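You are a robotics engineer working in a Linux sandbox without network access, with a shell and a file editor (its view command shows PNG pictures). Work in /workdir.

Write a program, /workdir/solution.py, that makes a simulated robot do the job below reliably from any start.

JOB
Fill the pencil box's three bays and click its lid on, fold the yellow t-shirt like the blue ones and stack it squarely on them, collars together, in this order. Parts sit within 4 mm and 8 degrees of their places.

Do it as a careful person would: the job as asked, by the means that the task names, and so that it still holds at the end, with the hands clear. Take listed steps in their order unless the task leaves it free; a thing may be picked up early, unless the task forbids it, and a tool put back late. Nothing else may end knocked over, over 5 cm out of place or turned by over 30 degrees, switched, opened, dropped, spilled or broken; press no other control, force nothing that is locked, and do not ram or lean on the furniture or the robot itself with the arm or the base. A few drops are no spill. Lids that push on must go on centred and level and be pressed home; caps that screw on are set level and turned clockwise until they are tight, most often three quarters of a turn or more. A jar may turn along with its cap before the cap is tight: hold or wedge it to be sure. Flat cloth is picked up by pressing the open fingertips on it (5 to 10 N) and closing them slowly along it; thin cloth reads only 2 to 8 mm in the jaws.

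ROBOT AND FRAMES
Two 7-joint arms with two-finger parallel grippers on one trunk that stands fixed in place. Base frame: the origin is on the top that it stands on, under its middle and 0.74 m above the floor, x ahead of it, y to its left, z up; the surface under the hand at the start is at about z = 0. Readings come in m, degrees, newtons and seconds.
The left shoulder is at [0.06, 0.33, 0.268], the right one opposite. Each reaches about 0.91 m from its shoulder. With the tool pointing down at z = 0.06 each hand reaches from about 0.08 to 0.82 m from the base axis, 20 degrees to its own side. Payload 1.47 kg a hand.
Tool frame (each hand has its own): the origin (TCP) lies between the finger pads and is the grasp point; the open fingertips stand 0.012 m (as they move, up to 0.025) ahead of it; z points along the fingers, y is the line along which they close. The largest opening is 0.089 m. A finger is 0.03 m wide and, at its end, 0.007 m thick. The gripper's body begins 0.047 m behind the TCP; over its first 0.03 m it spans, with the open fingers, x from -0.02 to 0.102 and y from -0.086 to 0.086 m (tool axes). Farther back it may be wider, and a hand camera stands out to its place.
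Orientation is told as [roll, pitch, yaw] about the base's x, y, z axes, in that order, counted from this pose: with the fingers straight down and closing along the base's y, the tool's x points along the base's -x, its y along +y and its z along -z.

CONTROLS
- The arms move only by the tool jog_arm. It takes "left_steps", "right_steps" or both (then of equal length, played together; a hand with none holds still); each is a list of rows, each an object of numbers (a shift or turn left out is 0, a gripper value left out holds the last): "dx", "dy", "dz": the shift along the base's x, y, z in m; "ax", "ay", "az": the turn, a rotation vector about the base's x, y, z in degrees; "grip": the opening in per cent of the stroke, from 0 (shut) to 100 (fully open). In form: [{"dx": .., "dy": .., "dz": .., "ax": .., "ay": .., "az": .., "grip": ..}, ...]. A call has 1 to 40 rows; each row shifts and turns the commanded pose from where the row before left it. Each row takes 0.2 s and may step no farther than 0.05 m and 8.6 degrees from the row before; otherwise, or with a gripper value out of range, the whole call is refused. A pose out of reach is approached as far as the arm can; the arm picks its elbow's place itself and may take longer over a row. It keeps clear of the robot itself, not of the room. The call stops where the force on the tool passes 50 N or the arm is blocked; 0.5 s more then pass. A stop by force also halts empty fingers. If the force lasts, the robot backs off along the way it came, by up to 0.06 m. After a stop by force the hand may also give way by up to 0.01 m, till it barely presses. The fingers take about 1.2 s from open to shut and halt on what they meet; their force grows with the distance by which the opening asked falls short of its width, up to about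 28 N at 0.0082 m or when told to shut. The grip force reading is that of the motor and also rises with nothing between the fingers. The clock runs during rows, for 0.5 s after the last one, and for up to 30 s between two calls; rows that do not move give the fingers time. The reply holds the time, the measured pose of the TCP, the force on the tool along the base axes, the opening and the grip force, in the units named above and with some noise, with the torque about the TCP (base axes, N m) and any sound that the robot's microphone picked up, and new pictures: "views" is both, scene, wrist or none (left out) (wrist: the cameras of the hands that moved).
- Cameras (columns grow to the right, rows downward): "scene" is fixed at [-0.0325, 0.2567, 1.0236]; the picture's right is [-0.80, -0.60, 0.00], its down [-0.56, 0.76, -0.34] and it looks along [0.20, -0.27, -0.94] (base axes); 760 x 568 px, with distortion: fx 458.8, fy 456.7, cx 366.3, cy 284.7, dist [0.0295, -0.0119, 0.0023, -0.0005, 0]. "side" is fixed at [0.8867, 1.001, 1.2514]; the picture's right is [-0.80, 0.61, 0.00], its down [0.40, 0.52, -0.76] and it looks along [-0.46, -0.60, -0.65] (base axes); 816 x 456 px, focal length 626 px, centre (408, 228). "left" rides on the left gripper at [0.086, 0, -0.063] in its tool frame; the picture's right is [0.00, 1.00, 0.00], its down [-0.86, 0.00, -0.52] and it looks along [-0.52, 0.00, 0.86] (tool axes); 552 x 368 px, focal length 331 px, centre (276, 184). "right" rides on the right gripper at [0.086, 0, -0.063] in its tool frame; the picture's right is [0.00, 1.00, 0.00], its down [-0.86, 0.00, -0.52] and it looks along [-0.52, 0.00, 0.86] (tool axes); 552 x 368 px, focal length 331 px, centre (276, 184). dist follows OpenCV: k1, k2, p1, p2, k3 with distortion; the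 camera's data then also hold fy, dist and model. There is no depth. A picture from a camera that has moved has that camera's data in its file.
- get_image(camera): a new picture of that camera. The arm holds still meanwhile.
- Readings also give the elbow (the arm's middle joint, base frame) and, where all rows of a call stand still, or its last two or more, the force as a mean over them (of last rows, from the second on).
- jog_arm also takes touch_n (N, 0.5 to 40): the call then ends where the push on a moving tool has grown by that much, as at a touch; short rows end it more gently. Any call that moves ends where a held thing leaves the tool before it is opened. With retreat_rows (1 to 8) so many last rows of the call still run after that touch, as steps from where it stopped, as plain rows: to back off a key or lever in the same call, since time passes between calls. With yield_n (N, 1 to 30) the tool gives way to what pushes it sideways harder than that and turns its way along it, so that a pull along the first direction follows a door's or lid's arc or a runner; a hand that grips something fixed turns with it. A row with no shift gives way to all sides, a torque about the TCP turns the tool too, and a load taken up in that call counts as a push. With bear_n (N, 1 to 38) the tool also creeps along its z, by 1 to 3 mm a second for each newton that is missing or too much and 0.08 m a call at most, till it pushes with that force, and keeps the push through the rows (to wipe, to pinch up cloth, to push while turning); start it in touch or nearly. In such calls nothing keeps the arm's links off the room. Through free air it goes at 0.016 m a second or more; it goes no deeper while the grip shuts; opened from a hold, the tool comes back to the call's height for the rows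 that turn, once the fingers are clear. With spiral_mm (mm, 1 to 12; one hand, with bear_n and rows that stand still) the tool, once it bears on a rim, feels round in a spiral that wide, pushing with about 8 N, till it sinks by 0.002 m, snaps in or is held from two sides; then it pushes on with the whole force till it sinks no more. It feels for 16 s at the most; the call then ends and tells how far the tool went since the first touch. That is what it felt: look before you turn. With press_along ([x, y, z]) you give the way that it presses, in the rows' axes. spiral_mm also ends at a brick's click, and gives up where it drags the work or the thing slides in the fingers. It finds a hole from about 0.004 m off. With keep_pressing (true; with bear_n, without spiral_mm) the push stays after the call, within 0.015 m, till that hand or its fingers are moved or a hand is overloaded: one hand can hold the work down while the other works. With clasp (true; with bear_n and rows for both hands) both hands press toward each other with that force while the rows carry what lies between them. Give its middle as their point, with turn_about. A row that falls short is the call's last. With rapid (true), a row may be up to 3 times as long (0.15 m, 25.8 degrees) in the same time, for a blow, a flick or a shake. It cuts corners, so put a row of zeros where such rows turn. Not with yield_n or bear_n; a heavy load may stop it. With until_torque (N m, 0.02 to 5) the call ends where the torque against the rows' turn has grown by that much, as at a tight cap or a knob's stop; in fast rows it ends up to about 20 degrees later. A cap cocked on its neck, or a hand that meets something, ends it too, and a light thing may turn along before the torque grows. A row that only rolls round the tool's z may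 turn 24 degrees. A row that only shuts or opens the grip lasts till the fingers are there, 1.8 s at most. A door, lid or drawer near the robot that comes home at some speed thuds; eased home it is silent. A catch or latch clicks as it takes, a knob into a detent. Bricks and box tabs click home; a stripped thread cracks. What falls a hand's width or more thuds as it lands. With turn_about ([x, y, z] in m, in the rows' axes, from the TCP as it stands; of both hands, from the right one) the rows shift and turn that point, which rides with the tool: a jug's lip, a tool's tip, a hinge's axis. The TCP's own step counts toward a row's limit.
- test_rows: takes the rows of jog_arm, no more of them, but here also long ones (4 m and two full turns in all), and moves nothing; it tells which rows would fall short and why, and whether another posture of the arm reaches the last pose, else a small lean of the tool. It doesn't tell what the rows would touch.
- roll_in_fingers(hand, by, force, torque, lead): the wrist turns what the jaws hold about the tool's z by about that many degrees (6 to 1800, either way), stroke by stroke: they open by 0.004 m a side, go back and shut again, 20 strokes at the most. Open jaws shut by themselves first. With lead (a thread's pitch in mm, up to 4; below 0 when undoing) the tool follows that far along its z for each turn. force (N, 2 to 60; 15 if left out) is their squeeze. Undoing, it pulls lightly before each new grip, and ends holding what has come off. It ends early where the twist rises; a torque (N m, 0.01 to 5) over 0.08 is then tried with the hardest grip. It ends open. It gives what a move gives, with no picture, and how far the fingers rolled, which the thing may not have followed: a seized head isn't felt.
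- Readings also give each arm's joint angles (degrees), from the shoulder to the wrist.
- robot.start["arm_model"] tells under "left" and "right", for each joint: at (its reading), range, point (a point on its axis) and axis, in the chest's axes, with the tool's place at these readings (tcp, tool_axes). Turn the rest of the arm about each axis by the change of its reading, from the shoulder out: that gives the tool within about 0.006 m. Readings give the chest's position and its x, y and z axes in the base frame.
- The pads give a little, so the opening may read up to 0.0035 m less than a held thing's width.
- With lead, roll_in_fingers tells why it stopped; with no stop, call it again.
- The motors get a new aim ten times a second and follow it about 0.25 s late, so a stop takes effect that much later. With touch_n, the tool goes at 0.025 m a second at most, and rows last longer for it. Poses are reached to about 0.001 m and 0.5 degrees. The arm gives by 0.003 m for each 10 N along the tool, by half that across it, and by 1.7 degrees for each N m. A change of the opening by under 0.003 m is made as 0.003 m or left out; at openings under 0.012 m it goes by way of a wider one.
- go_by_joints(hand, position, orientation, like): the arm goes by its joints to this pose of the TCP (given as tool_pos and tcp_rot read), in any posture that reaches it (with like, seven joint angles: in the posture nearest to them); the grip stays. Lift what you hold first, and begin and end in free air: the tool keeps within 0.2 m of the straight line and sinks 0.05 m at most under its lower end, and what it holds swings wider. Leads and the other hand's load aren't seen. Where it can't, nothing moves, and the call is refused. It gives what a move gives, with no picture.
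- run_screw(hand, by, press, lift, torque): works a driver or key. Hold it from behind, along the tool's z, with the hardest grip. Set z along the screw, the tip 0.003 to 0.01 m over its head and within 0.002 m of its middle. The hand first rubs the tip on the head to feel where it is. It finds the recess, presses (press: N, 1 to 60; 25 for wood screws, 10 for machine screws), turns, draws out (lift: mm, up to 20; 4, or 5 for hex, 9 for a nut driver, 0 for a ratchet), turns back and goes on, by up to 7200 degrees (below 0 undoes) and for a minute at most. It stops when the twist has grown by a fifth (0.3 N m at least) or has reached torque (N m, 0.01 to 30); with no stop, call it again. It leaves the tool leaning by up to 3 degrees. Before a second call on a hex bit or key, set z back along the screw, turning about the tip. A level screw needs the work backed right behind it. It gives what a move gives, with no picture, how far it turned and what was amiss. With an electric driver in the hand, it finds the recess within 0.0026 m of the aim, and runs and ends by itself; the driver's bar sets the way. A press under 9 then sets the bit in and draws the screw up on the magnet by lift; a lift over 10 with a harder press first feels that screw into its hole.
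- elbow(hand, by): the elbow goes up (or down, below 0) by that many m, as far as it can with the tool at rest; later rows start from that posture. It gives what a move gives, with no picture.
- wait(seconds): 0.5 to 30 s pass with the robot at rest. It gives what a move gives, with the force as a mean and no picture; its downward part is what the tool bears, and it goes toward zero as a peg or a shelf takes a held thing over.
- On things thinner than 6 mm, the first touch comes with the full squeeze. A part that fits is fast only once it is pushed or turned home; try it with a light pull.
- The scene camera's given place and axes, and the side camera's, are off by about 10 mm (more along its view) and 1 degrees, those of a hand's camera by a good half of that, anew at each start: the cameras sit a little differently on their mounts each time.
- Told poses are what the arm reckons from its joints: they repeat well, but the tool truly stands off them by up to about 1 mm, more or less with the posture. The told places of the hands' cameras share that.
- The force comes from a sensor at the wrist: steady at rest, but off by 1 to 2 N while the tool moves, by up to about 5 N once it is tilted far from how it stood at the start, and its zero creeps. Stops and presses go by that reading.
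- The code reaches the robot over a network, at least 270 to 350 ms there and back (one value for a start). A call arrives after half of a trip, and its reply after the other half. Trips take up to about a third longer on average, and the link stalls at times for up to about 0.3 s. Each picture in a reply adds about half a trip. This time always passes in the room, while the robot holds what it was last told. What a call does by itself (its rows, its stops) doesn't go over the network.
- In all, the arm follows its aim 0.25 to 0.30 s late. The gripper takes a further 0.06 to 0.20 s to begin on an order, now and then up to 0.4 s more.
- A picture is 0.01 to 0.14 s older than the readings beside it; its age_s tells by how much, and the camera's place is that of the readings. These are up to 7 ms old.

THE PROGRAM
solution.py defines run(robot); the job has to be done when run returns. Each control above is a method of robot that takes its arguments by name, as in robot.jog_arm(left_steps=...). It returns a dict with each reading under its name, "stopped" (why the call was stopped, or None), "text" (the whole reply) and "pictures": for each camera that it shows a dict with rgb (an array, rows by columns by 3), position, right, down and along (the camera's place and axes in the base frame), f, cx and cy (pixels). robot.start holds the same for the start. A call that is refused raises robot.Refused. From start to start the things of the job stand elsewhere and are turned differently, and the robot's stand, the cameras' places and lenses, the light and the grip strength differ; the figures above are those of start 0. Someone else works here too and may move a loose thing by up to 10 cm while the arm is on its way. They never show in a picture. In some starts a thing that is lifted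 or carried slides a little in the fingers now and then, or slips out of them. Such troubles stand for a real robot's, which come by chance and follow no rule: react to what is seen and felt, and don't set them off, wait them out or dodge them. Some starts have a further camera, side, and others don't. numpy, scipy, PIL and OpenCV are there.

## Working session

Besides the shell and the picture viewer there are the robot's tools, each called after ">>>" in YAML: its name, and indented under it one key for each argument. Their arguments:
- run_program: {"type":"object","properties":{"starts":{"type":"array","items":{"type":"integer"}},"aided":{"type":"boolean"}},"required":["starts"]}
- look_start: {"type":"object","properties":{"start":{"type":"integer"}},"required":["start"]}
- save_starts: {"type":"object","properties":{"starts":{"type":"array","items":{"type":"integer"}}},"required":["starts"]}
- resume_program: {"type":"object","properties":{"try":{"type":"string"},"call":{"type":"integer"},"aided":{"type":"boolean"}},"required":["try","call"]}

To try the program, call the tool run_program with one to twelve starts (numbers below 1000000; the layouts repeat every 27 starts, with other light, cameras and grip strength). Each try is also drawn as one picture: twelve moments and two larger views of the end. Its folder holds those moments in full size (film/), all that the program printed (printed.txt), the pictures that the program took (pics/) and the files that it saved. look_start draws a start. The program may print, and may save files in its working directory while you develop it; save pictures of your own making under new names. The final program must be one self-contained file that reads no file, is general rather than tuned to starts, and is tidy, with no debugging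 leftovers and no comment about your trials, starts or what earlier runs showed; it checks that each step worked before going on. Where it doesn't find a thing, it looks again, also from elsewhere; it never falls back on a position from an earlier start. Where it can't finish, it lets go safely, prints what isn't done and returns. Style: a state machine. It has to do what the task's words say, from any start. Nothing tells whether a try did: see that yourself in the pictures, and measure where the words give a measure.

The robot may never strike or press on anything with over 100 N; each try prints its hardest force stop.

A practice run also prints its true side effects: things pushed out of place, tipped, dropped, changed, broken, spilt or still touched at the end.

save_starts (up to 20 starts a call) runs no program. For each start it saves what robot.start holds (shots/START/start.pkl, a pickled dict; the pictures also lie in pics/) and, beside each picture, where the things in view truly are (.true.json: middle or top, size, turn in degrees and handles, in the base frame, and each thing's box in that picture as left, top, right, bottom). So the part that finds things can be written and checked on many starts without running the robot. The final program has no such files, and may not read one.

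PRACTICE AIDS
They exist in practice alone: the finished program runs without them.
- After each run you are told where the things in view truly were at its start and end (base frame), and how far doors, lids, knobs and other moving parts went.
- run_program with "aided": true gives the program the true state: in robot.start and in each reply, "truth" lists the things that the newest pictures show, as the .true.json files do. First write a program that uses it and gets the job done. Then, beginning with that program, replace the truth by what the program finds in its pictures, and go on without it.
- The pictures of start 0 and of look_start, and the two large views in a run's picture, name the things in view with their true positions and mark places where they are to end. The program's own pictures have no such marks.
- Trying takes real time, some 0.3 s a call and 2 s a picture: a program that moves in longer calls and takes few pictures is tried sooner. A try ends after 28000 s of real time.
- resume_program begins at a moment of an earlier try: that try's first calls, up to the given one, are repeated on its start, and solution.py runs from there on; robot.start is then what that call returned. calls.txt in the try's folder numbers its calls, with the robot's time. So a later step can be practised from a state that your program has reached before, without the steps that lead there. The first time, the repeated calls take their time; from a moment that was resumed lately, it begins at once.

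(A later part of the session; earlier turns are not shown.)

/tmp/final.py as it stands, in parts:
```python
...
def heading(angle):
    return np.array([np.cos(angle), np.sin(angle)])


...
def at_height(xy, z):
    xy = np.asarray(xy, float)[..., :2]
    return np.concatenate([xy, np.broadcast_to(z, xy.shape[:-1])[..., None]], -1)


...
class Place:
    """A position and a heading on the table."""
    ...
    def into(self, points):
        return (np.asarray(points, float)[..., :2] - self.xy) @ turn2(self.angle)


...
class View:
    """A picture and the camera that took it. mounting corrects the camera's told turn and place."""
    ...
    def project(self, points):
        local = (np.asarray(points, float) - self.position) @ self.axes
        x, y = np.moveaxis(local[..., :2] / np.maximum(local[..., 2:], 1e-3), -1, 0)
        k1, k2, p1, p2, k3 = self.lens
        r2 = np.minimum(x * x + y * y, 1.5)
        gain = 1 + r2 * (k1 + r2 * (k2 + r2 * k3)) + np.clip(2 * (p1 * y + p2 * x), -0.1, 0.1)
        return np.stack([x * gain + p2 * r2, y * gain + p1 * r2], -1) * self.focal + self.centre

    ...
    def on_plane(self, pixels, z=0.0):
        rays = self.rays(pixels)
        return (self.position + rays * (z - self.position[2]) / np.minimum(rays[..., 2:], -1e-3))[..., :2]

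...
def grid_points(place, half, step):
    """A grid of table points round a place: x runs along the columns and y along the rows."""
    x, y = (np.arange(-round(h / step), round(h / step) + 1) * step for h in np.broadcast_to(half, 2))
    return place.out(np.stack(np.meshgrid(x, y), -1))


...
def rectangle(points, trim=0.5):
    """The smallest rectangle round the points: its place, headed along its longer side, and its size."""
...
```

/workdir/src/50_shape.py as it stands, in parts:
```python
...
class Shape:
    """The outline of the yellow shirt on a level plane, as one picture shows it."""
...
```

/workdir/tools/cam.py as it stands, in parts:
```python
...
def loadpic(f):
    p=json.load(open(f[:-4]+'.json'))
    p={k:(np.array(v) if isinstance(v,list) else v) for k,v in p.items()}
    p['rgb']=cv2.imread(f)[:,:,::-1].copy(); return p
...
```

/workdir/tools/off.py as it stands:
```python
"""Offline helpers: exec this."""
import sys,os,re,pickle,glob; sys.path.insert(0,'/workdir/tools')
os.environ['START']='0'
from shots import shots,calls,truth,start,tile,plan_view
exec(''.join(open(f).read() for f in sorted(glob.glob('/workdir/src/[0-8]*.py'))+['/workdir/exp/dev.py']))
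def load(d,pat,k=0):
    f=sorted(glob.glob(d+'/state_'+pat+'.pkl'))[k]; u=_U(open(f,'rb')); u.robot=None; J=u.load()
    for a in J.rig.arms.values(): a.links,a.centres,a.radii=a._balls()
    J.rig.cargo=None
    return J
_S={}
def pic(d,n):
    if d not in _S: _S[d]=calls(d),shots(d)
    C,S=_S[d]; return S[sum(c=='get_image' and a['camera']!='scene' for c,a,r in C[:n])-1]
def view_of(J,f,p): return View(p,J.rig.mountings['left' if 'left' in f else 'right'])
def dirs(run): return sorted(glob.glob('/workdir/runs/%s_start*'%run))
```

View /workdir/view/a.png

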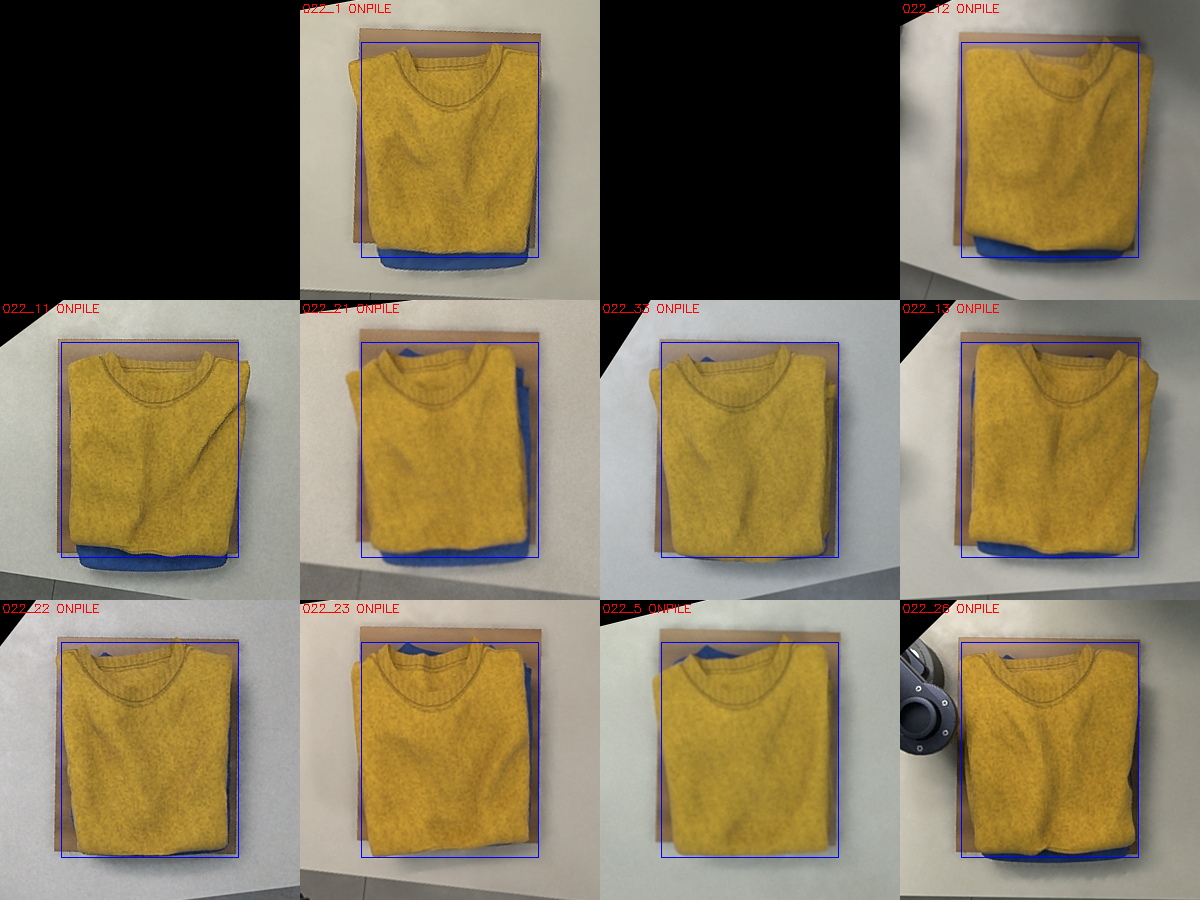

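```bash
cd /workdir; head -c 900 runs/038_start3003/calls.txt; echo; sed -n 262,280p runs/038_start3003/calls.txt | cut -c1-260; ls runs/038_start3003; cat tools/fin.py
```

```text
1 0.2 s get_image
2 0.8 s get_image
3 1.5 s get_image
4 4.4 s go_by_joints
5 5.5 s jog_arm
6 5.9 s get_image
7 9.4 s go_by_joints
8 15.3 s go_by_joints
9 16.4 s jog_arm
10 16.8 s get_image
11 19.1 s go_by_joints
12 21.0 s go_by_joints
13 22.2 s jog_arm
14 22.5 s get_image
15 24.9 s go_by_joints
16 31.6 s go_by_joints
17 32.7 s jog_arm
18 33.0 s get_image
19 34.9 s go_by_joints
20 36.0 s jog_arm
21 36.3 s get_image
22 40.4 s go_by_joints
23 43.3 s go_by_joints
24 44.4 s jog_arm
25 44.7 s get_image
26 46.7 s go_by_joints
27 49.6 s go_by_joints
28 50.8 s jog_arm
29 51.1 s get_image
30 58.0 s go_by_joints
31 59.1 s jog_arm
32 59.4 s get_image
33 62.2 s go_by_joints
34 63.3 s jog_arm
35 63.6 s get_image
36 67.3 s go_by_joints
37 68.3 s jog_arm
38 68.7 s get_image
39 72.6 s go_by_joints
40 75.2 s go_by_joints
41 77.7 s go_by_joints
42 78.8 s jog_arm
43 79.2 s get_image
44 81.7 s go_by_joints
4
262 564.3 s go_by_joints
263 566.4 s jog_arm
264 566.7 s get_image
265 569.9 s go_by_joints
266 572.1 s go_by_joints
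267 573.2 s jog_arm
268 573.6 s get_image
269 576.8 s go_by_joints
270 577.9 s jog_arm
271 579.6 s jog_arm
272 582.5 s jog_arm
273 584.0 s jog_arm
274 586.2 s go_by_joints
275 587.3 s jog_arm
276 587.6 s get_image
277 590.9 s go_by_joints
278 592.0 s jog_arm
279 592.3 s get_image
280 597.2 s go_by_joints
calls.txt
film
film.png
pics
printed.txt
solution.py
"""fin.py out size cols run [starts]: last hand picture, rectified on the pile that the program finds (no dev logs needed)"""
exec(open('/workdir/tools/off.py').read())
from cam import loadpic
out,size,cols,run=sys.argv[1:5]; size=int(size); ims=[]
log=lambda *a:None
for d in ['/workdir/runs/%s_start%s'%(run,s) for s in sys.argv[5:]] or dirs(run):
    F=sorted(glob.glob(d+'/pics/*_left.png')+glob.glob(d+'/pics/*_right.png'))
    M={h:fit_fingers([View(loadpic([f for f in F if h in f][-1]))])[0] for h in HANDS}
    V=lambda f:View(loadpic(f),M['left' if 'left' in f else 'right'])
    v=V(F[-1]); near=v.on_plane(np.array([[276,150.]]),0.05)[0]
    for f in F[::-1][:9]:
        pts=blue_cloth(V(f),near)
        if pts is not None and (pile:=pile_place(pts)): break
    sh=Shape(v,pile.xy,0.06); fr,sz=sh.packet(pile); p,e=sh.stray(fr); E=pile.into(sh.edge)
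    print(d[-4:],'off',rel(fr,pile),'size',sz,'stray %.3f'%e,'beyond pile: spine %.3f collar %.3f sides %.3f %.3f'%(-E[:,0].min()-PILE_SIZE[0]/2,E[:,0].max()-PILE_SIZE[0]/2,-E[:,1].min()-PILE_SIZE[1]/2,E[:,1].max()-PILE_SIZE[1]/2))
    g=grid_points(Place(pile.xy,pile.angle-np.pi/2),0.16,0.32/size)[::-1][:size,:size]; uv=v.project(at_height(g,0.058).reshape(-1,3)).reshape(size,size,2).astype(np.float32)
    im=cv2.remap(v.rgb,uv[...,0],uv[...,1],cv2.INTER_CUBIC); im=np.clip(im*(200/np.percentile(im,97)),0,255).astype(np.uint8)
    h=(PILE_SIZE[::-1]/0.32*size/2).astype(int); cv2.rectangle(im,tuple(size//2-h),tuple(size//2+h),(0,0,255),1)
    cv2.putText(im,d[-4:],(3,14),0,0.5,(255,0,0),1); ims.append(im)
cols=int(cols); ims+=[ims[0]*0]*(-len(ims)%cols)
cv2.imwrite(out,np.vstack([np.hstack(ims[i:i+cols]) for i in range(0,len(ims),cols)])[...,::-1])
```

```bash
cd /workdir; cat > tools/pk.py <<'E'
"""pk.py out size runs... : strip before the half fold and packet after it, collar up"""
exec(open('/workdir/tools/off.py').read())
from cam import loadpic
from multiprocessing import Pool
out,size=sys.argv[1:3]; size=int(size)
log=lambda *a:None
def one(d):
    S=[]
    for f in sorted(glob.glob(d+'/pics/*_left.png')+glob.glob(d+'/pics/*_right.png'))[::-1][:24]:
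        v=View(loadpic(f)); c=v.on_plane(np.array([[276,165.]]),0.02)[0]
        try: sh=Shape(v,c,0.01)
        except Setback: continue
        if np.linalg.norm(sh.middle-c)>0.12: continue
        pl,sz=rectangle(sh.points); S.append((f,v,sh,pl,sz))
        if max(sz)>0.38: break
    if len(S)<2 or max(S[-1][4])<0.38: return None
    (f0,v0,s0,p0,z0),(f1,v1,s1,p1,z1)=S[-1],S[-2]
    x,y=p0.into(s0.points).T
    a=p0.angle+np.pi*((x>z0[0]/2-0.02).sum()>(x<0.02-z0[0]/2).sum())
    ims=[]
    for v,c,ang,half in((v0,p0.xy+heading(a)*0.085,a+np.pi,0.15),(v1,s1.middle,a+np.pi,0.15)):
        g=grid_points(Place(c,ang-np.pi/2),half,2*half/size)[::-1][:size,:size]; uv=v.project(at_height(g,0.01).reshape(-1,3)).reshape(size,size,2).astype(np.float32)
        im=cv2.remap(v.rgb,uv[...,0],uv[...,1],cv2.INTER_CUBIC); im=np.clip(im*(230/np.percentile(im,97)),0,255).astype(np.uint8)
        cv2.putText(im,d[-4:],(3,14),0,0.5,(255,0,0),1); ims.append(im)
    return np.hstack(ims)
D=[d for r in sys.argv[3:] for d in dirs(r)]
ims=[i for i in map(one,D) if i is not None]; cols=4; ims+=[ims[0]*0]*(-len(ims)%cols)
cv2.imwrite(out,np.vstack([np.hstack(ims[i:i+cols]) for i in range(0,len(ims),cols)])[...,::-1])
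E
rm -f view/a.png; time python3 tools/pk.py view/a.png 220 037 038
```

```text
real	0m9.398s
user	0m8.781s
sys	0m0.943s
```

View /workdir/view/a.png

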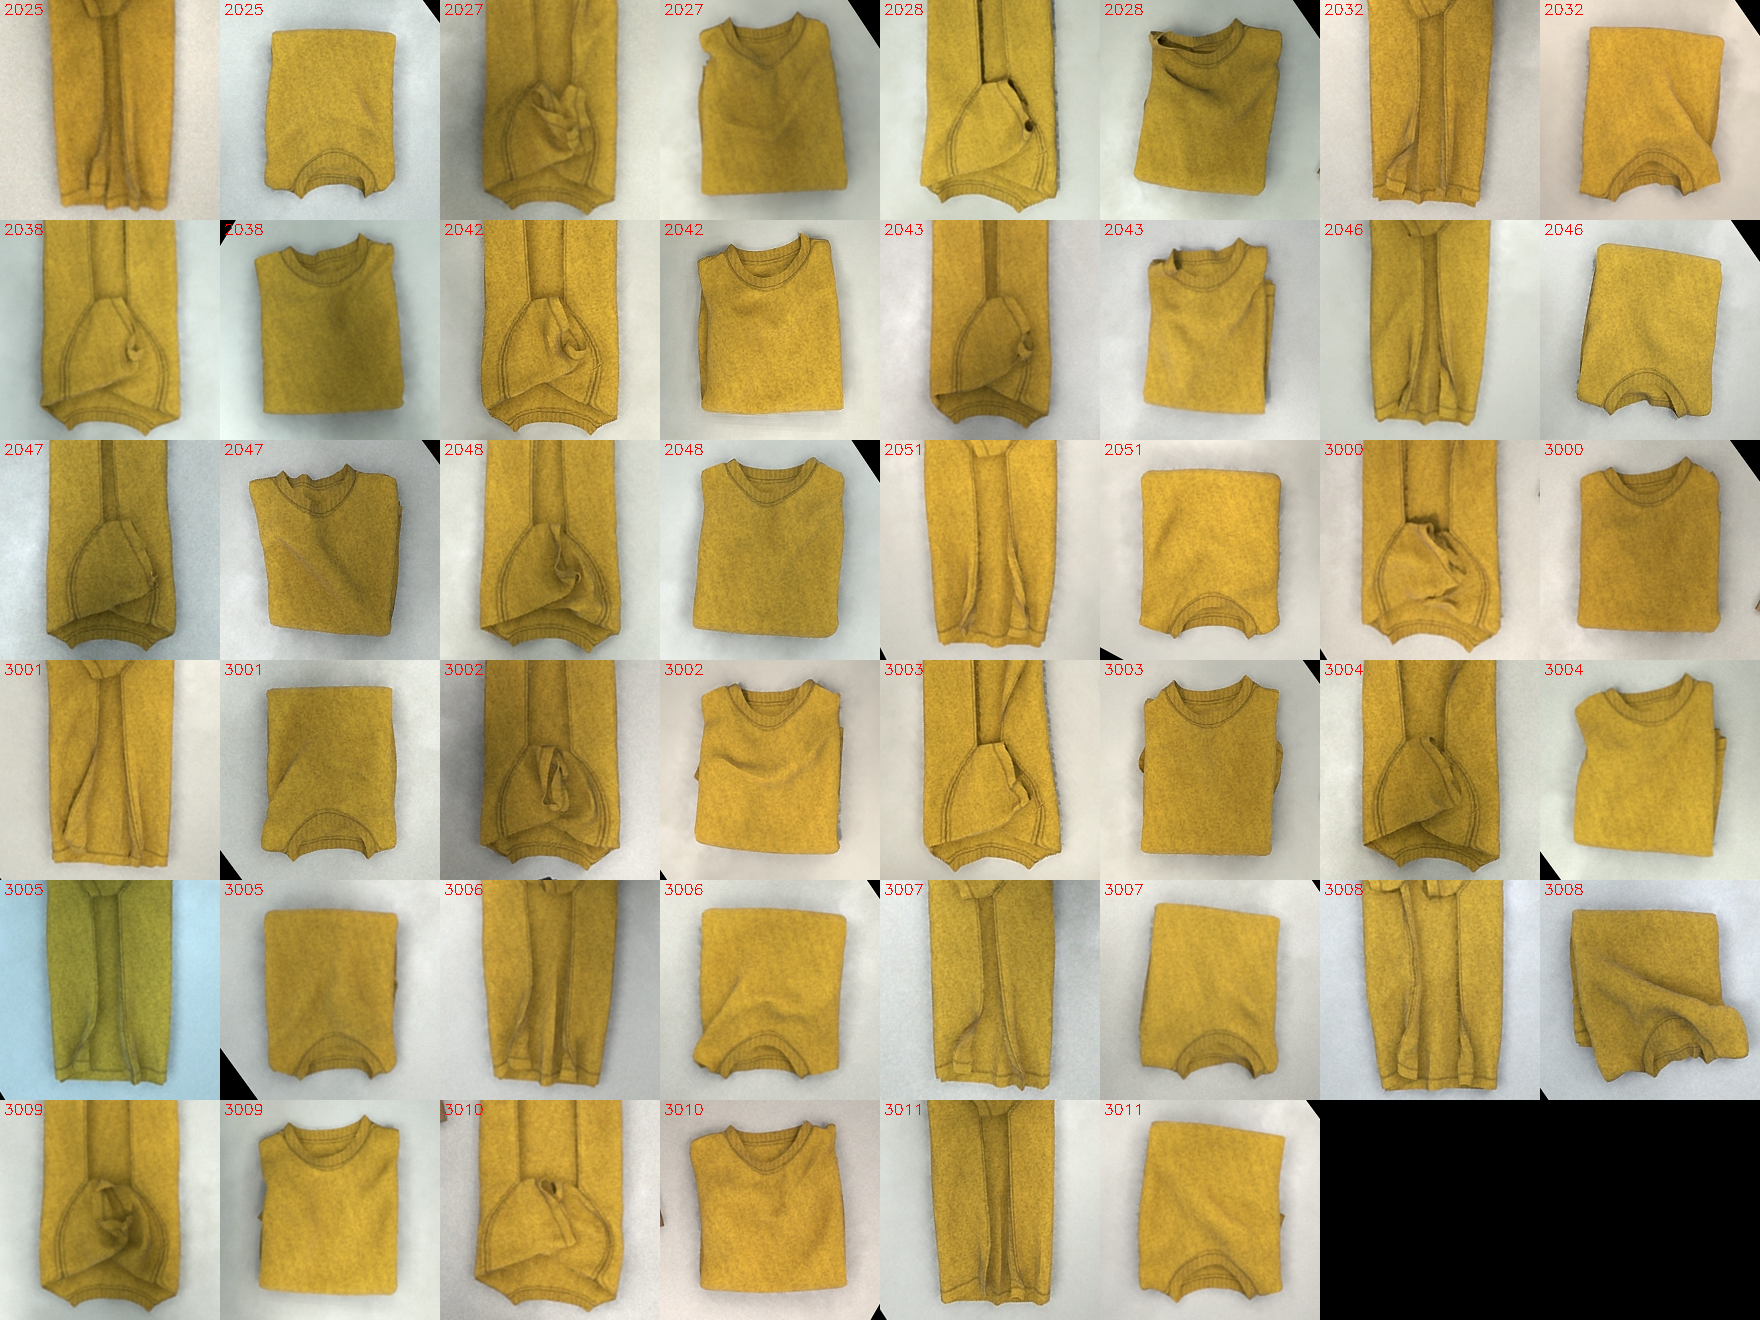

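```bash
cd /workdir; for s in 2028 2047 2043 2032 2048 2042; do echo == $s; awk '/STATE fold_half/{p=1} /STATE line_up/{if(p)c=1} p{print; if(c&&++n>3)exit}' runs/037_start$s/log.txt | cut -c1-250; done
```

```text
== 2028
STATE fold_half 1 call 258 real 3411 t 542.7
  #259 go_by_joints real 4.7 (3416) t=546.8  ('l', [-0.3671, 0.2934, 0.401], [0.1, -0.3, 0.2], 0.0887)
  #260 jog_arm real 2.4 (3418) t=547.9  ('l', [-0.3671, 0.2934, 0.4011], [0.0, -0.4, 0.2], 0.0887)
  #261 get_image real 1.7 (3420) t=None 
HALF [0.394 0.087] 0.180
HALF [ 0.386 -0.069] 0.180
PLANS [('l', 0.6, 0, [12, 17, 20, 30, 30, 20]), ('r', 3.0, 0, [23, 23, 25, 24, 32, 46])]
  #262 go_by_joints real 12.9 (3436) t=557.4  ('l', [-0.1772, 0.1308, 0.096], [0.3, -0.2, 0.2], 0.0887)
  #263 go_by_joints real 3.4 (3439) t=559.4  ('r', [-0.2692, 0.0178, 0.0975], [-0.4, 0.0, -0.7], 0.0268)
  #264 jog_arm real 3.2 (3443) t=561.6  ('l', [-0.1771, 0.1305, 0.096], [0.2, -0.2, 0.1], 0.0272) ('r', [-0.2692, 0.0178, 0.0974], [-0.5, -0.1, -0.9], 0.0268)
  #265 jog_arm real 23.3 (3466) t=563.3  ('l', [-0.1789, 0.1309, 0.0302], [0.8, 1.6, 9.2], 0.0276) ('r', [-0.2703, 0.0181, 0.0319], [0.0, 0.2, 5.1], 0.0272)
  #266 jog_arm real 241.3 (3707) t=569.6  ('l', [-0.1784, 0.1311, 0.0302], [-0.9, 0.2, 4.6], 0.0025) ('r', [-0.2717, 0.0188, 0.0322], [-1.6, 0.8, 7.0], 0.0055)
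  #267 jog_arm real 187.8 (3895) t=574.3  ('l', [-0.4625, 0.3383, 0.0456], [0.0, -0.3, 0.2], 0.0025) ('r', [-0.5234, 0.2015, 0.0468], [-0.2, -0.3, -0.1], 0.0029)
  #268 jog_arm real 101.0 (3996) t=576.8  ('l', [-0.4625, 0.3383, 0.0457], [0.0, -0.4, 0.2], 0.0276) ('r', [-0.5236, 0.2014, 0.0462], [-0.6, 0.0, -0.2], 0.0264)
  #269 jog_arm real 61.4 (4058) t=578.9  ('l', [-0.4919, 0.367, 0.1242], [0.4, -0.1, 0.2], 0.0276) ('r', [-0.5453, 0.1981, 0.1131], [-0.4, -0.1, -0.7], 0.0268)
STATE line_up 1 call 269 real 4058 t 578.9
  #270 go_by_joints real 13.8 (4071) t=581.7  ('l', [-0.2396, 0.4909, 0.3547], [0.3, -0.2, 0.2], 0.0276)
  #271 jog_arm real 2.5 (4074) t=583.8  ('l', [-0.2398, 0.4907, 0.3547], [0.1, -0.2, 0.3], 0.0887)
  #272 get_image real 1.8 (4076) t=None 
== 2047
STATE fold_half 1 call 256 real 3050 t 499.8
  #257 go_by_joints real 4.4 (3054) t=502.9  ('l', [-0.2705, 0.3295, 0.3506], [-0.1, 0.2, 0.4], 0.0888)
  #258 go_by_joints real 3.4 (3058) t=505.4  ('r', [-0.3227, 0.0724, 0.4029], [-0.1, 0.1, -0.3], 0.0268)
  #259 jog_arm real 2.3 (3060) t=507.5  ('r', [-0.3229, 0.0721, 0.4029], [-0.1, -0.5, 0.6], 0.0888)
  #260 get_image real 1.3 (3061) t=None 
HALF [0.399 0.076] 0.190
HALF [ 0.398 -0.072] 0.190
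PLANS [('l', 0.4, 0, [12, 17, 20, 30, 33, 20]), ('r', 3.1, 0, [23, 23, 23, 23, 32, 47])]
  #261 go_by_joints real 7.8 (3072) t=514.9  ('l', [-0.1849, 0.1157, 0.0965], [-0.2, 0.3, 0.9], 0.0888)
  #262 go_by_joints real 4.3 (3077) t=518.3  ('r', [-0.2665, 0.0059, 0.0968], [0.1, 0.0, 0.3], 0.0888)
  #263 jog_arm real 3.0 (3080) t=521.0  ('l', [-0.1841, 0.1165, 0.0964], [-0.4, 0.1, 0.6], 0.0268) ('r', [-0.2667, 0.006, 0.097], [-0.1, -0.3, 0.4], 0.0264)
  #264 jog_arm real 23.0 (3103) t=522.6  ('l', [-0.1874, 0.1161, 0.0302], [-0.1, 2.3, 11.6], 0.0271) ('r', [-0.2687, 0.0065, 0.032], [0.8, -0.5, 5.2], 0.0268)
  #265 jog_arm real 196.3 (3299) t=528.9  ('l', [-0.1863, 0.1161, 0.0304], [-1.1, 0.3, 5.2], 0.0024) ('r', [-0.2693, 0.007, 0.0319], [-1.0, 0.5, 7.0], 0.0036)
  #266 jog_arm real 155.5 (3455) t=533.4  ('l', [-0.4596, 0.322, 0.0462], [-0.8, 0.8, 2.0], 0.0024) ('r', [-0.5232, 0.1962, 0.0463], [0.2, -0.7, 0.3], 0.0024)
  #267 jog_arm real 74.5 (3529) t=535.7  ('l', [-0.4596, 0.322, 0.0462], [-0.8, 0.8, 2.0], 0.0271) ('r', [-0.5232, 0.1958, 0.0444], [0.0, -0.2, 0.8], 0.0264)
  #268 jog_arm real 60.6 (3590) t=537.7  ('l', [-0.4888, 0.349, 0.1238], [-0.5, 0.7, 1.5], 0.0271) ('r', [-0.5437, 0.1911, 0.1143], [0.5, -0.7, 0.4], 0.0268)
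STATE line_up 1 call 268 real 3590 t 537.7
  #269 go_by_joints real 67.4 (3657) t=540.5  ('l', [-0.3225, 0.5584, 0.3545], [0.0, -0.1, 0.6], 0.0271)
  #270 jog_arm real 63.4 (3721) t=543.2  ('l', [-0.322, 0.5597, 0.3546], [0.0, -0.2, 0.9], 0.0888)
  #271 get_image real 8.3 (3729) t=None 
== 2043
STATE fold_half 1 call 346 real 3394 t 683.1
  #347 go_by_joints real 3.5 (3398) t=685.8  ('l', [-0.2701, 0.3303, 0.3496], [-0.2, 0.7, 0.3], 0.0888)
  #348 go_by_joints real 4.1 (3402) t=689.0  ('r', [-0.312, 0.0744, 0.4034], [-0.2, 0.1, 0.6], 0.0276)
  #349 jog_arm real 2.0 (3404) t=691.0  ('r', [-0.312, 0.0745, 0.4034], [-0.6, 0.2, 0.2], 0.0888)
  #350 get_image real 1.6 (3406) t=None 
HALF [0.405 0.065] 0.189
HALF [ 0.392 -0.068] 0.189
PLANS [('l', 0.3, 0, [12, 17, 20, 30, 36, 36]), ('r', 4.9, 0, [36, 46, 36, 36, 32, 46])]
  #351 go_by_joints real 8.5 (3418) t=697.4  ('l', [-0.1735, 0.1131, 0.0968], [-0.4, 0.7, 0.1], 0.0888)
  #352 go_by_joints real 8.0 (3426) t=700.6  ('r', [-0.2557, 0.0139, 0.0963], [-0.2, 0.6, 0.6], 0.0883)
  #353 jog_arm real 5.4 (3431) t=702.7  ('l', [-0.1734, 0.1132, 0.0964], [-0.3, 0.6, 0.1], 0.0271) ('r', [-0.2559, 0.0141, 0.0965], [-0.2, 0.5, 0.5], 0.0265)
  #354 jog_arm real 27.3 (3459) t=704.4  ('l', [-0.176, 0.1121, 0.0299], [0.2, 2.8, 9.5], 0.0281) ('r', [-0.257, 0.0149, 0.032], [0.4, 0.1, 6.1], 0.0265)
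  #355 jog_arm real 213.8 (3672) t=710.7  ('l', [-0.1753, 0.1125, 0.0299], [-0.6, 0.5, 7.0], 0.0044) ('r', [-0.2582, 0.0147, 0.0319], [-1.3, 1.0, 6.1], 0.0053)
  #356 jog_arm real 162.0 (3835) t=715.5  ('l', [-0.4704, 0.3147, 0.0446], [-0.1, 0.4, 0.1], 0.0023) ('r', [-0.5097, 0.1892, 0.0463], [0.0, 0.3, 0.7], 0.0023)
  #357 jog_arm real 56.2 (3891) t=717.2  ('l', [-0.4705, 0.3147, 0.0444], [-0.1, 0.5, -0.1], 0.0271) ('r', [-0.5098, 0.1892, 0.0464], [-0.6, 0.5, 0.9], 0.0271)
  #358 jog_arm real 52.7 (3943) t=719.3  ('l', [-0.5117, 0.3483, 0.1168], [-0.2, 0.4, 0.0], 0.0271) ('r', [-0.5311, 0.1853, 0.1144], [-0.2, 0.2, 0.6], 0.0271)
STATE line_up 1 call 358 real 3943 t 719.3
  #359 go_by_joints real 19.6 (3963) t=722.4  ('l', [-0.2948, 0.4883, 0.3543], [0.1, 0.3, 0.4], 0.0271)
  #360 jog_arm real 2.6 (3966) t=724.3  ('l', [-0.2944, 0.4882, 0.3542], [0.0, 0.3, 0.3], 0.0888)
  #361 get_image real 1.9 (3968) t=None 
== 2032
STATE fold_half 1 call 252 real 2988 t 507.8
  #253 go_by_joints real 2.5 (2991) t=510.2  ('l', [-0.2694, 0.3314, 0.3493], [0.3, 0.7, -0.1], 0.0885)
  #254 go_by_joints real 4.4 (2996) t=513.2  ('r', [-0.3728, 0.06, 0.401], [-1.2, 0.3, 0.3], 0.027)
  #255 jog_arm real 2.4 (2998) t=515.3  ('r', [-0.3725, 0.0601, 0.4008], [-1.2, 0.3, 0.4], 0.0889)
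  #256 get_image real 2.7 (3001) t=None 
HALF [0.398 0.078] 0.187
HALF [ 0.387 -0.08 ] 0.187
PLANS [('l', 0.3, 0, [12, 12, 20, 30, 36, 36]), ('r', 4.5, 0, [36, 36, 32, 32, 32, 46])]
  #257 go_by_joints real 7.1 (3011) t=521.2  ('l', [-0.182, 0.1342, 0.0965], [0.5, 0.4, -0.2], 0.0885)
  #258 go_by_joints real 4.6 (3016) t=524.5  ('r', [-0.2768, 0.0139, 0.097], [-1.6, 0.6, 0.1], 0.0889)
  #259 jog_arm real 3.0 (3019) t=526.6  ('l', [-0.1821, 0.1344, 0.0964], [0.2, 0.5, -0.4], 0.027) ('r', [-0.2771, 0.014, 0.0965], [-1.6, 0.4, 0.2], 0.027)
  #260 jog_arm real 20.4 (3039) t=528.3  ('l', [-0.1838, 0.1341, 0.0304], [0.5, 2.2, 8.4], 0.0277) ('r', [-0.2781, 0.0147, 0.0322], [-1.1, 0.3, 4.6], 0.0274)
  #261 jog_arm real 224.4 (3263) t=534.6  ('l', [-0.1832, 0.1338, 0.031], [0.7, 1.1, 6.9], 0.0034) ('r', [-0.2804, 0.0155, 0.0317], [-2.5, 0.9, 7.4], 0.0023)
  #262 jog_arm real 138.4 (3402) t=538.9  ('l', [-0.4697, 0.3339, 0.0429], [0.5, 0.2, -0.3], 0.0027) ('r', [-0.5246, 0.1889, 0.0457], [-1.1, 0.4, 0.8], 0.0023)
  #263 jog_arm real 48.7 (3450) t=540.4  ('l', [-0.4697, 0.3334, 0.0434], [0.3, 0.1, -0.3], 0.027) ('r', [-0.5245, 0.1887, 0.0462], [-1.6, 0.4, 0.9], 0.0274)
  #264 jog_arm real 63.3 (3514) t=542.4  ('l', [-0.511, 0.366, 0.1174], [0.4, 0.3, -0.5], 0.027) ('r', [-0.5452, 0.1833, 0.1143], [-1.7, 0.6, 1.1], 0.0277)
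STATE line_up 1 call 264 real 3514 t 542.4
  #265 go_by_joints real 14.5 (3528) t=545.4  ('l', [-0.3079, 0.5545, 0.3546], [0.5, 0.7, -0.4], 0.027)
  #266 jog_arm real 2.6 (3531) t=547.5  ('l', [-0.308, 0.5545, 0.3548], [0.5, 0.5, -0.2], 0.0889)
  #267 get_image real 1.9 (3533) t=None 
== 2048
STATE fold_half 1 call 319 real 3231 t 635.4
  #320 go_by_joints real 3.5 (3235) t=637.9  ('l', [-0.2696, 0.3302, 0.3498], [-0.2, -0.5, 0.3], 0.0888)
  #321 go_by_joints real 4.6 (3240) t=640.8  ('r', [-0.32, 0.0789, 0.4032], [-0.2, -1.1, 0.3], 0.0272)
  #322 jog_arm real 3.1 (3243) t=642.9  ('r', [-0.32, 0.079, 0.4034], [-0.3, -1.5, 0.6], 0.0884)
  #323 get_image real 1.4 (3244) t=None 
HALF [0.393 0.079] 0.184
HALF [ 0.389 -0.082] 0.184
PLANS [('l', 0.4, 0, [12, 12, 20, 30, 30, 20]), ('r', 3.1, 0, [23, 23, 29, 24, 32, 46])]
  #324 go_by_joints real 7.5 (3255) t=650.3  ('l', [-0.19, 0.1414, 0.0958], [-0.2, -0.1, -0.2], 0.0888)
  #325 go_by_joints real 4.3 (3259) t=653.7  ('r', [-0.2766, 0.0187, 0.0973], [0.8, -0.5, -0.6], 0.0884)
  #326 jog_arm real 2.6 (3262) t=655.9  ('l', [-0.1909, 0.1409, 0.0964], [-0.3, -0.2, 0.1], 0.0276) ('r', [-0.2774, 0.0183, 0.0974], [0.5, -0.3, -0.9], 0.0276)
  #327 jog_arm real 35.1 (3297) t=657.8  ('l', [-0.1924, 0.1427, 0.0298], [0.1, 1.2, 9.4], 0.0284) ('r', [-0.2789, 0.0203, 0.0324], [1.2, 0.3, 5.0], 0.0276)
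  #328 jog_arm real 248.2 (3545) t=664.1  ('l', [-0.1923, 0.1421, 0.031], [-0.5, -0.6, 4.2], 0.0068) ('r', [-0.28, 0.0204, 0.0322], [-0.4, 0.4, 7.3], 0.0044)
  #329 jog_arm real 170.4 (3716) t=668.9  ('l', [-0.474, 0.333, 0.046], [-0.3, -0.3, 0.2], 0.0028) ('r', [-0.5374, 0.1928, 0.0459], [0.0, -0.9, 0.7], 0.0032)
  #330 jog_arm real 88.0 (3804) t=671.4  ('l', [-0.474, 0.333, 0.046], [-0.1, -0.1, 0.0], 0.0268) ('r', [-0.5372, 0.1931, 0.0447], [-0.2, -1.1, 1.2], 0.0272)
  #331 jog_arm real 73.0 (3877) t=673.4  ('l', [-0.5046, 0.361, 0.1233], [-0.1, -0.2, -0.5], 0.0268) ('r', [-0.5591, 0.1864, 0.1114], [-0.5, -2.3, -0.1], 0.0272)
STATE line_up 1 call 331 real 3877 t 673.4
  #332 go_by_joints real 3.8 (3881) t=675.4  ('l', [-0.3069, 0.5506, 0.3546], [0.0, -0.6, 0.1], 0.0268)
  #333 jog_arm real 4.6 (3885) t=677.5  ('l', [-0.3073, 0.5509, 0.3547], [-0.3, -0.5, 0.0], 0.0888)
  #334 get_image real 1.6 (3887) t=None 
== 2042
STATE fold_half 1 call 323 real 3215 t 608.9
  #324 go_by_joints real 3.1 (3218) t=611.5  ('r', [0.3217, 0.0009, 0.4092], [0.1, 0.3, -0.3], 0.0269)
  #325 jog_arm real 2.9 (3221) t=613.5  ('r', [0.3214, 0.001, 0.4091], [-0.2, 0.2, -0.3], 0.0887)
  #326 get_image real 1.5 (3222) t=None 
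HALF [0.402 0.073] 0.189
HALF [ 0.382 -0.079] 0.189
PLANS [('r', 0.7, 0, [12, 12, 20, 30, 18, 12]), ('l', 1.6, 0, [36, 36, 39, 45, 45, 47])]
  #327 go_by_joints real 9.7 (3236) t=619.5  ('l', [0.4016, 0.2989, 0.4604], [0.4, -0.1, 0.5], 0.0884)
  #328 go_by_joints real 3.7 (3240) t=621.5  ('l', [0.1103, 0.1009, 0.2761], [0.8, -1.1, 0.7], 0.0884)
  #329 go_by_joints real 5.5 (3245) t=625.2  ('l', [0.3994, 0.0138, 0.1933], [0.1, 1.4, 1.1], 0.0884)
  #330 go_by_joints real 3.2 (3248) t=627.5  ('l', [0.2045, 0.0299, 0.097], [-0.1, 0.9, 1.1], 0.0884)
  #331 go_by_joints real 2.8 (3251) t=629.5  ('r', [0.2663, -0.1056, 0.0957], [-0.1, 0.2, -0.3], 0.0887)
  #332 jog_arm real 2.7 (3254) t=631.4  ('l', [0.2048, 0.0295, 0.0971], [0.2, 1.1, 1.1], 0.0272) ('r', [0.2665, -0.1056, 0.096], [0.0, 0.0, -0.3], 0.0269)
  #333 jog_arm real 22.9 (3277) t=633.1  ('l', [0.2061, 0.0296, 0.0317], [0.4, 1.6, 12.5], 0.0275) ('r', [0.2675, -0.1049, 0.03], [-0.6, 0.1, 4.9], 0.0272)
  #334 jog_arm real 77.5 (3354) t=635.1  ('l', [0.207, 0.0306, 0.0322], [1.2, 1.8, 6.9], 0.0031) ('r', [0.2681, -0.1043, 0.0304], [0.4, 0.4, 6.9], 0.0044)
  #335 jog_arm real 161.4 (3516) t=639.2  ('l', [0.4724, 0.1956, 0.0468], [0.3, 0.5, 1.1], 0.0031) ('r', [0.5605, 0.0733, 0.0465], [-1.0, 0.1, 0.3], 0.0037)
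  #336 jog_arm real 55.4 (3571) t=640.7  ('l', [0.4724, 0.1955, 0.0466], [0.3, 1.0, 1.1], 0.0272) ('r', [0.5602, 0.0736, 0.0469], [0.0, 0.2, -0.4], 0.0269)
  #337 jog_arm real 62.7 (3634) t=643.3  ('l', [0.5076, 0.2364, 0.1148], [0.3, 1.0, 1.1], 0.0272) ('r', [0.5905, 0.0873, 0.1265], [-0.1, 0.4, -0.6], 0.0269)
STATE line_up 1 call 337 real 3634 t 643.3
  #338 go_by_joints real 4.7 (3639) t=646.2  ('r', [0.0784, -0.1456, 0.4744], [-0.1, 0.2, -0.4], 0.0269)
  #339 go_by_joints real 3.6 (3642) t=648.5  ('r', [-0.1932, -0.2238, 0.4762], [-0.2, 0.3, -0.3], 0.0269)
  #340 go_by_joints real 2.7 (3645) t=650.3  ('r', [-0.2866, -0.1553, 0.3542], [-0.1, 0.4, -0.5], 0.0269)
```

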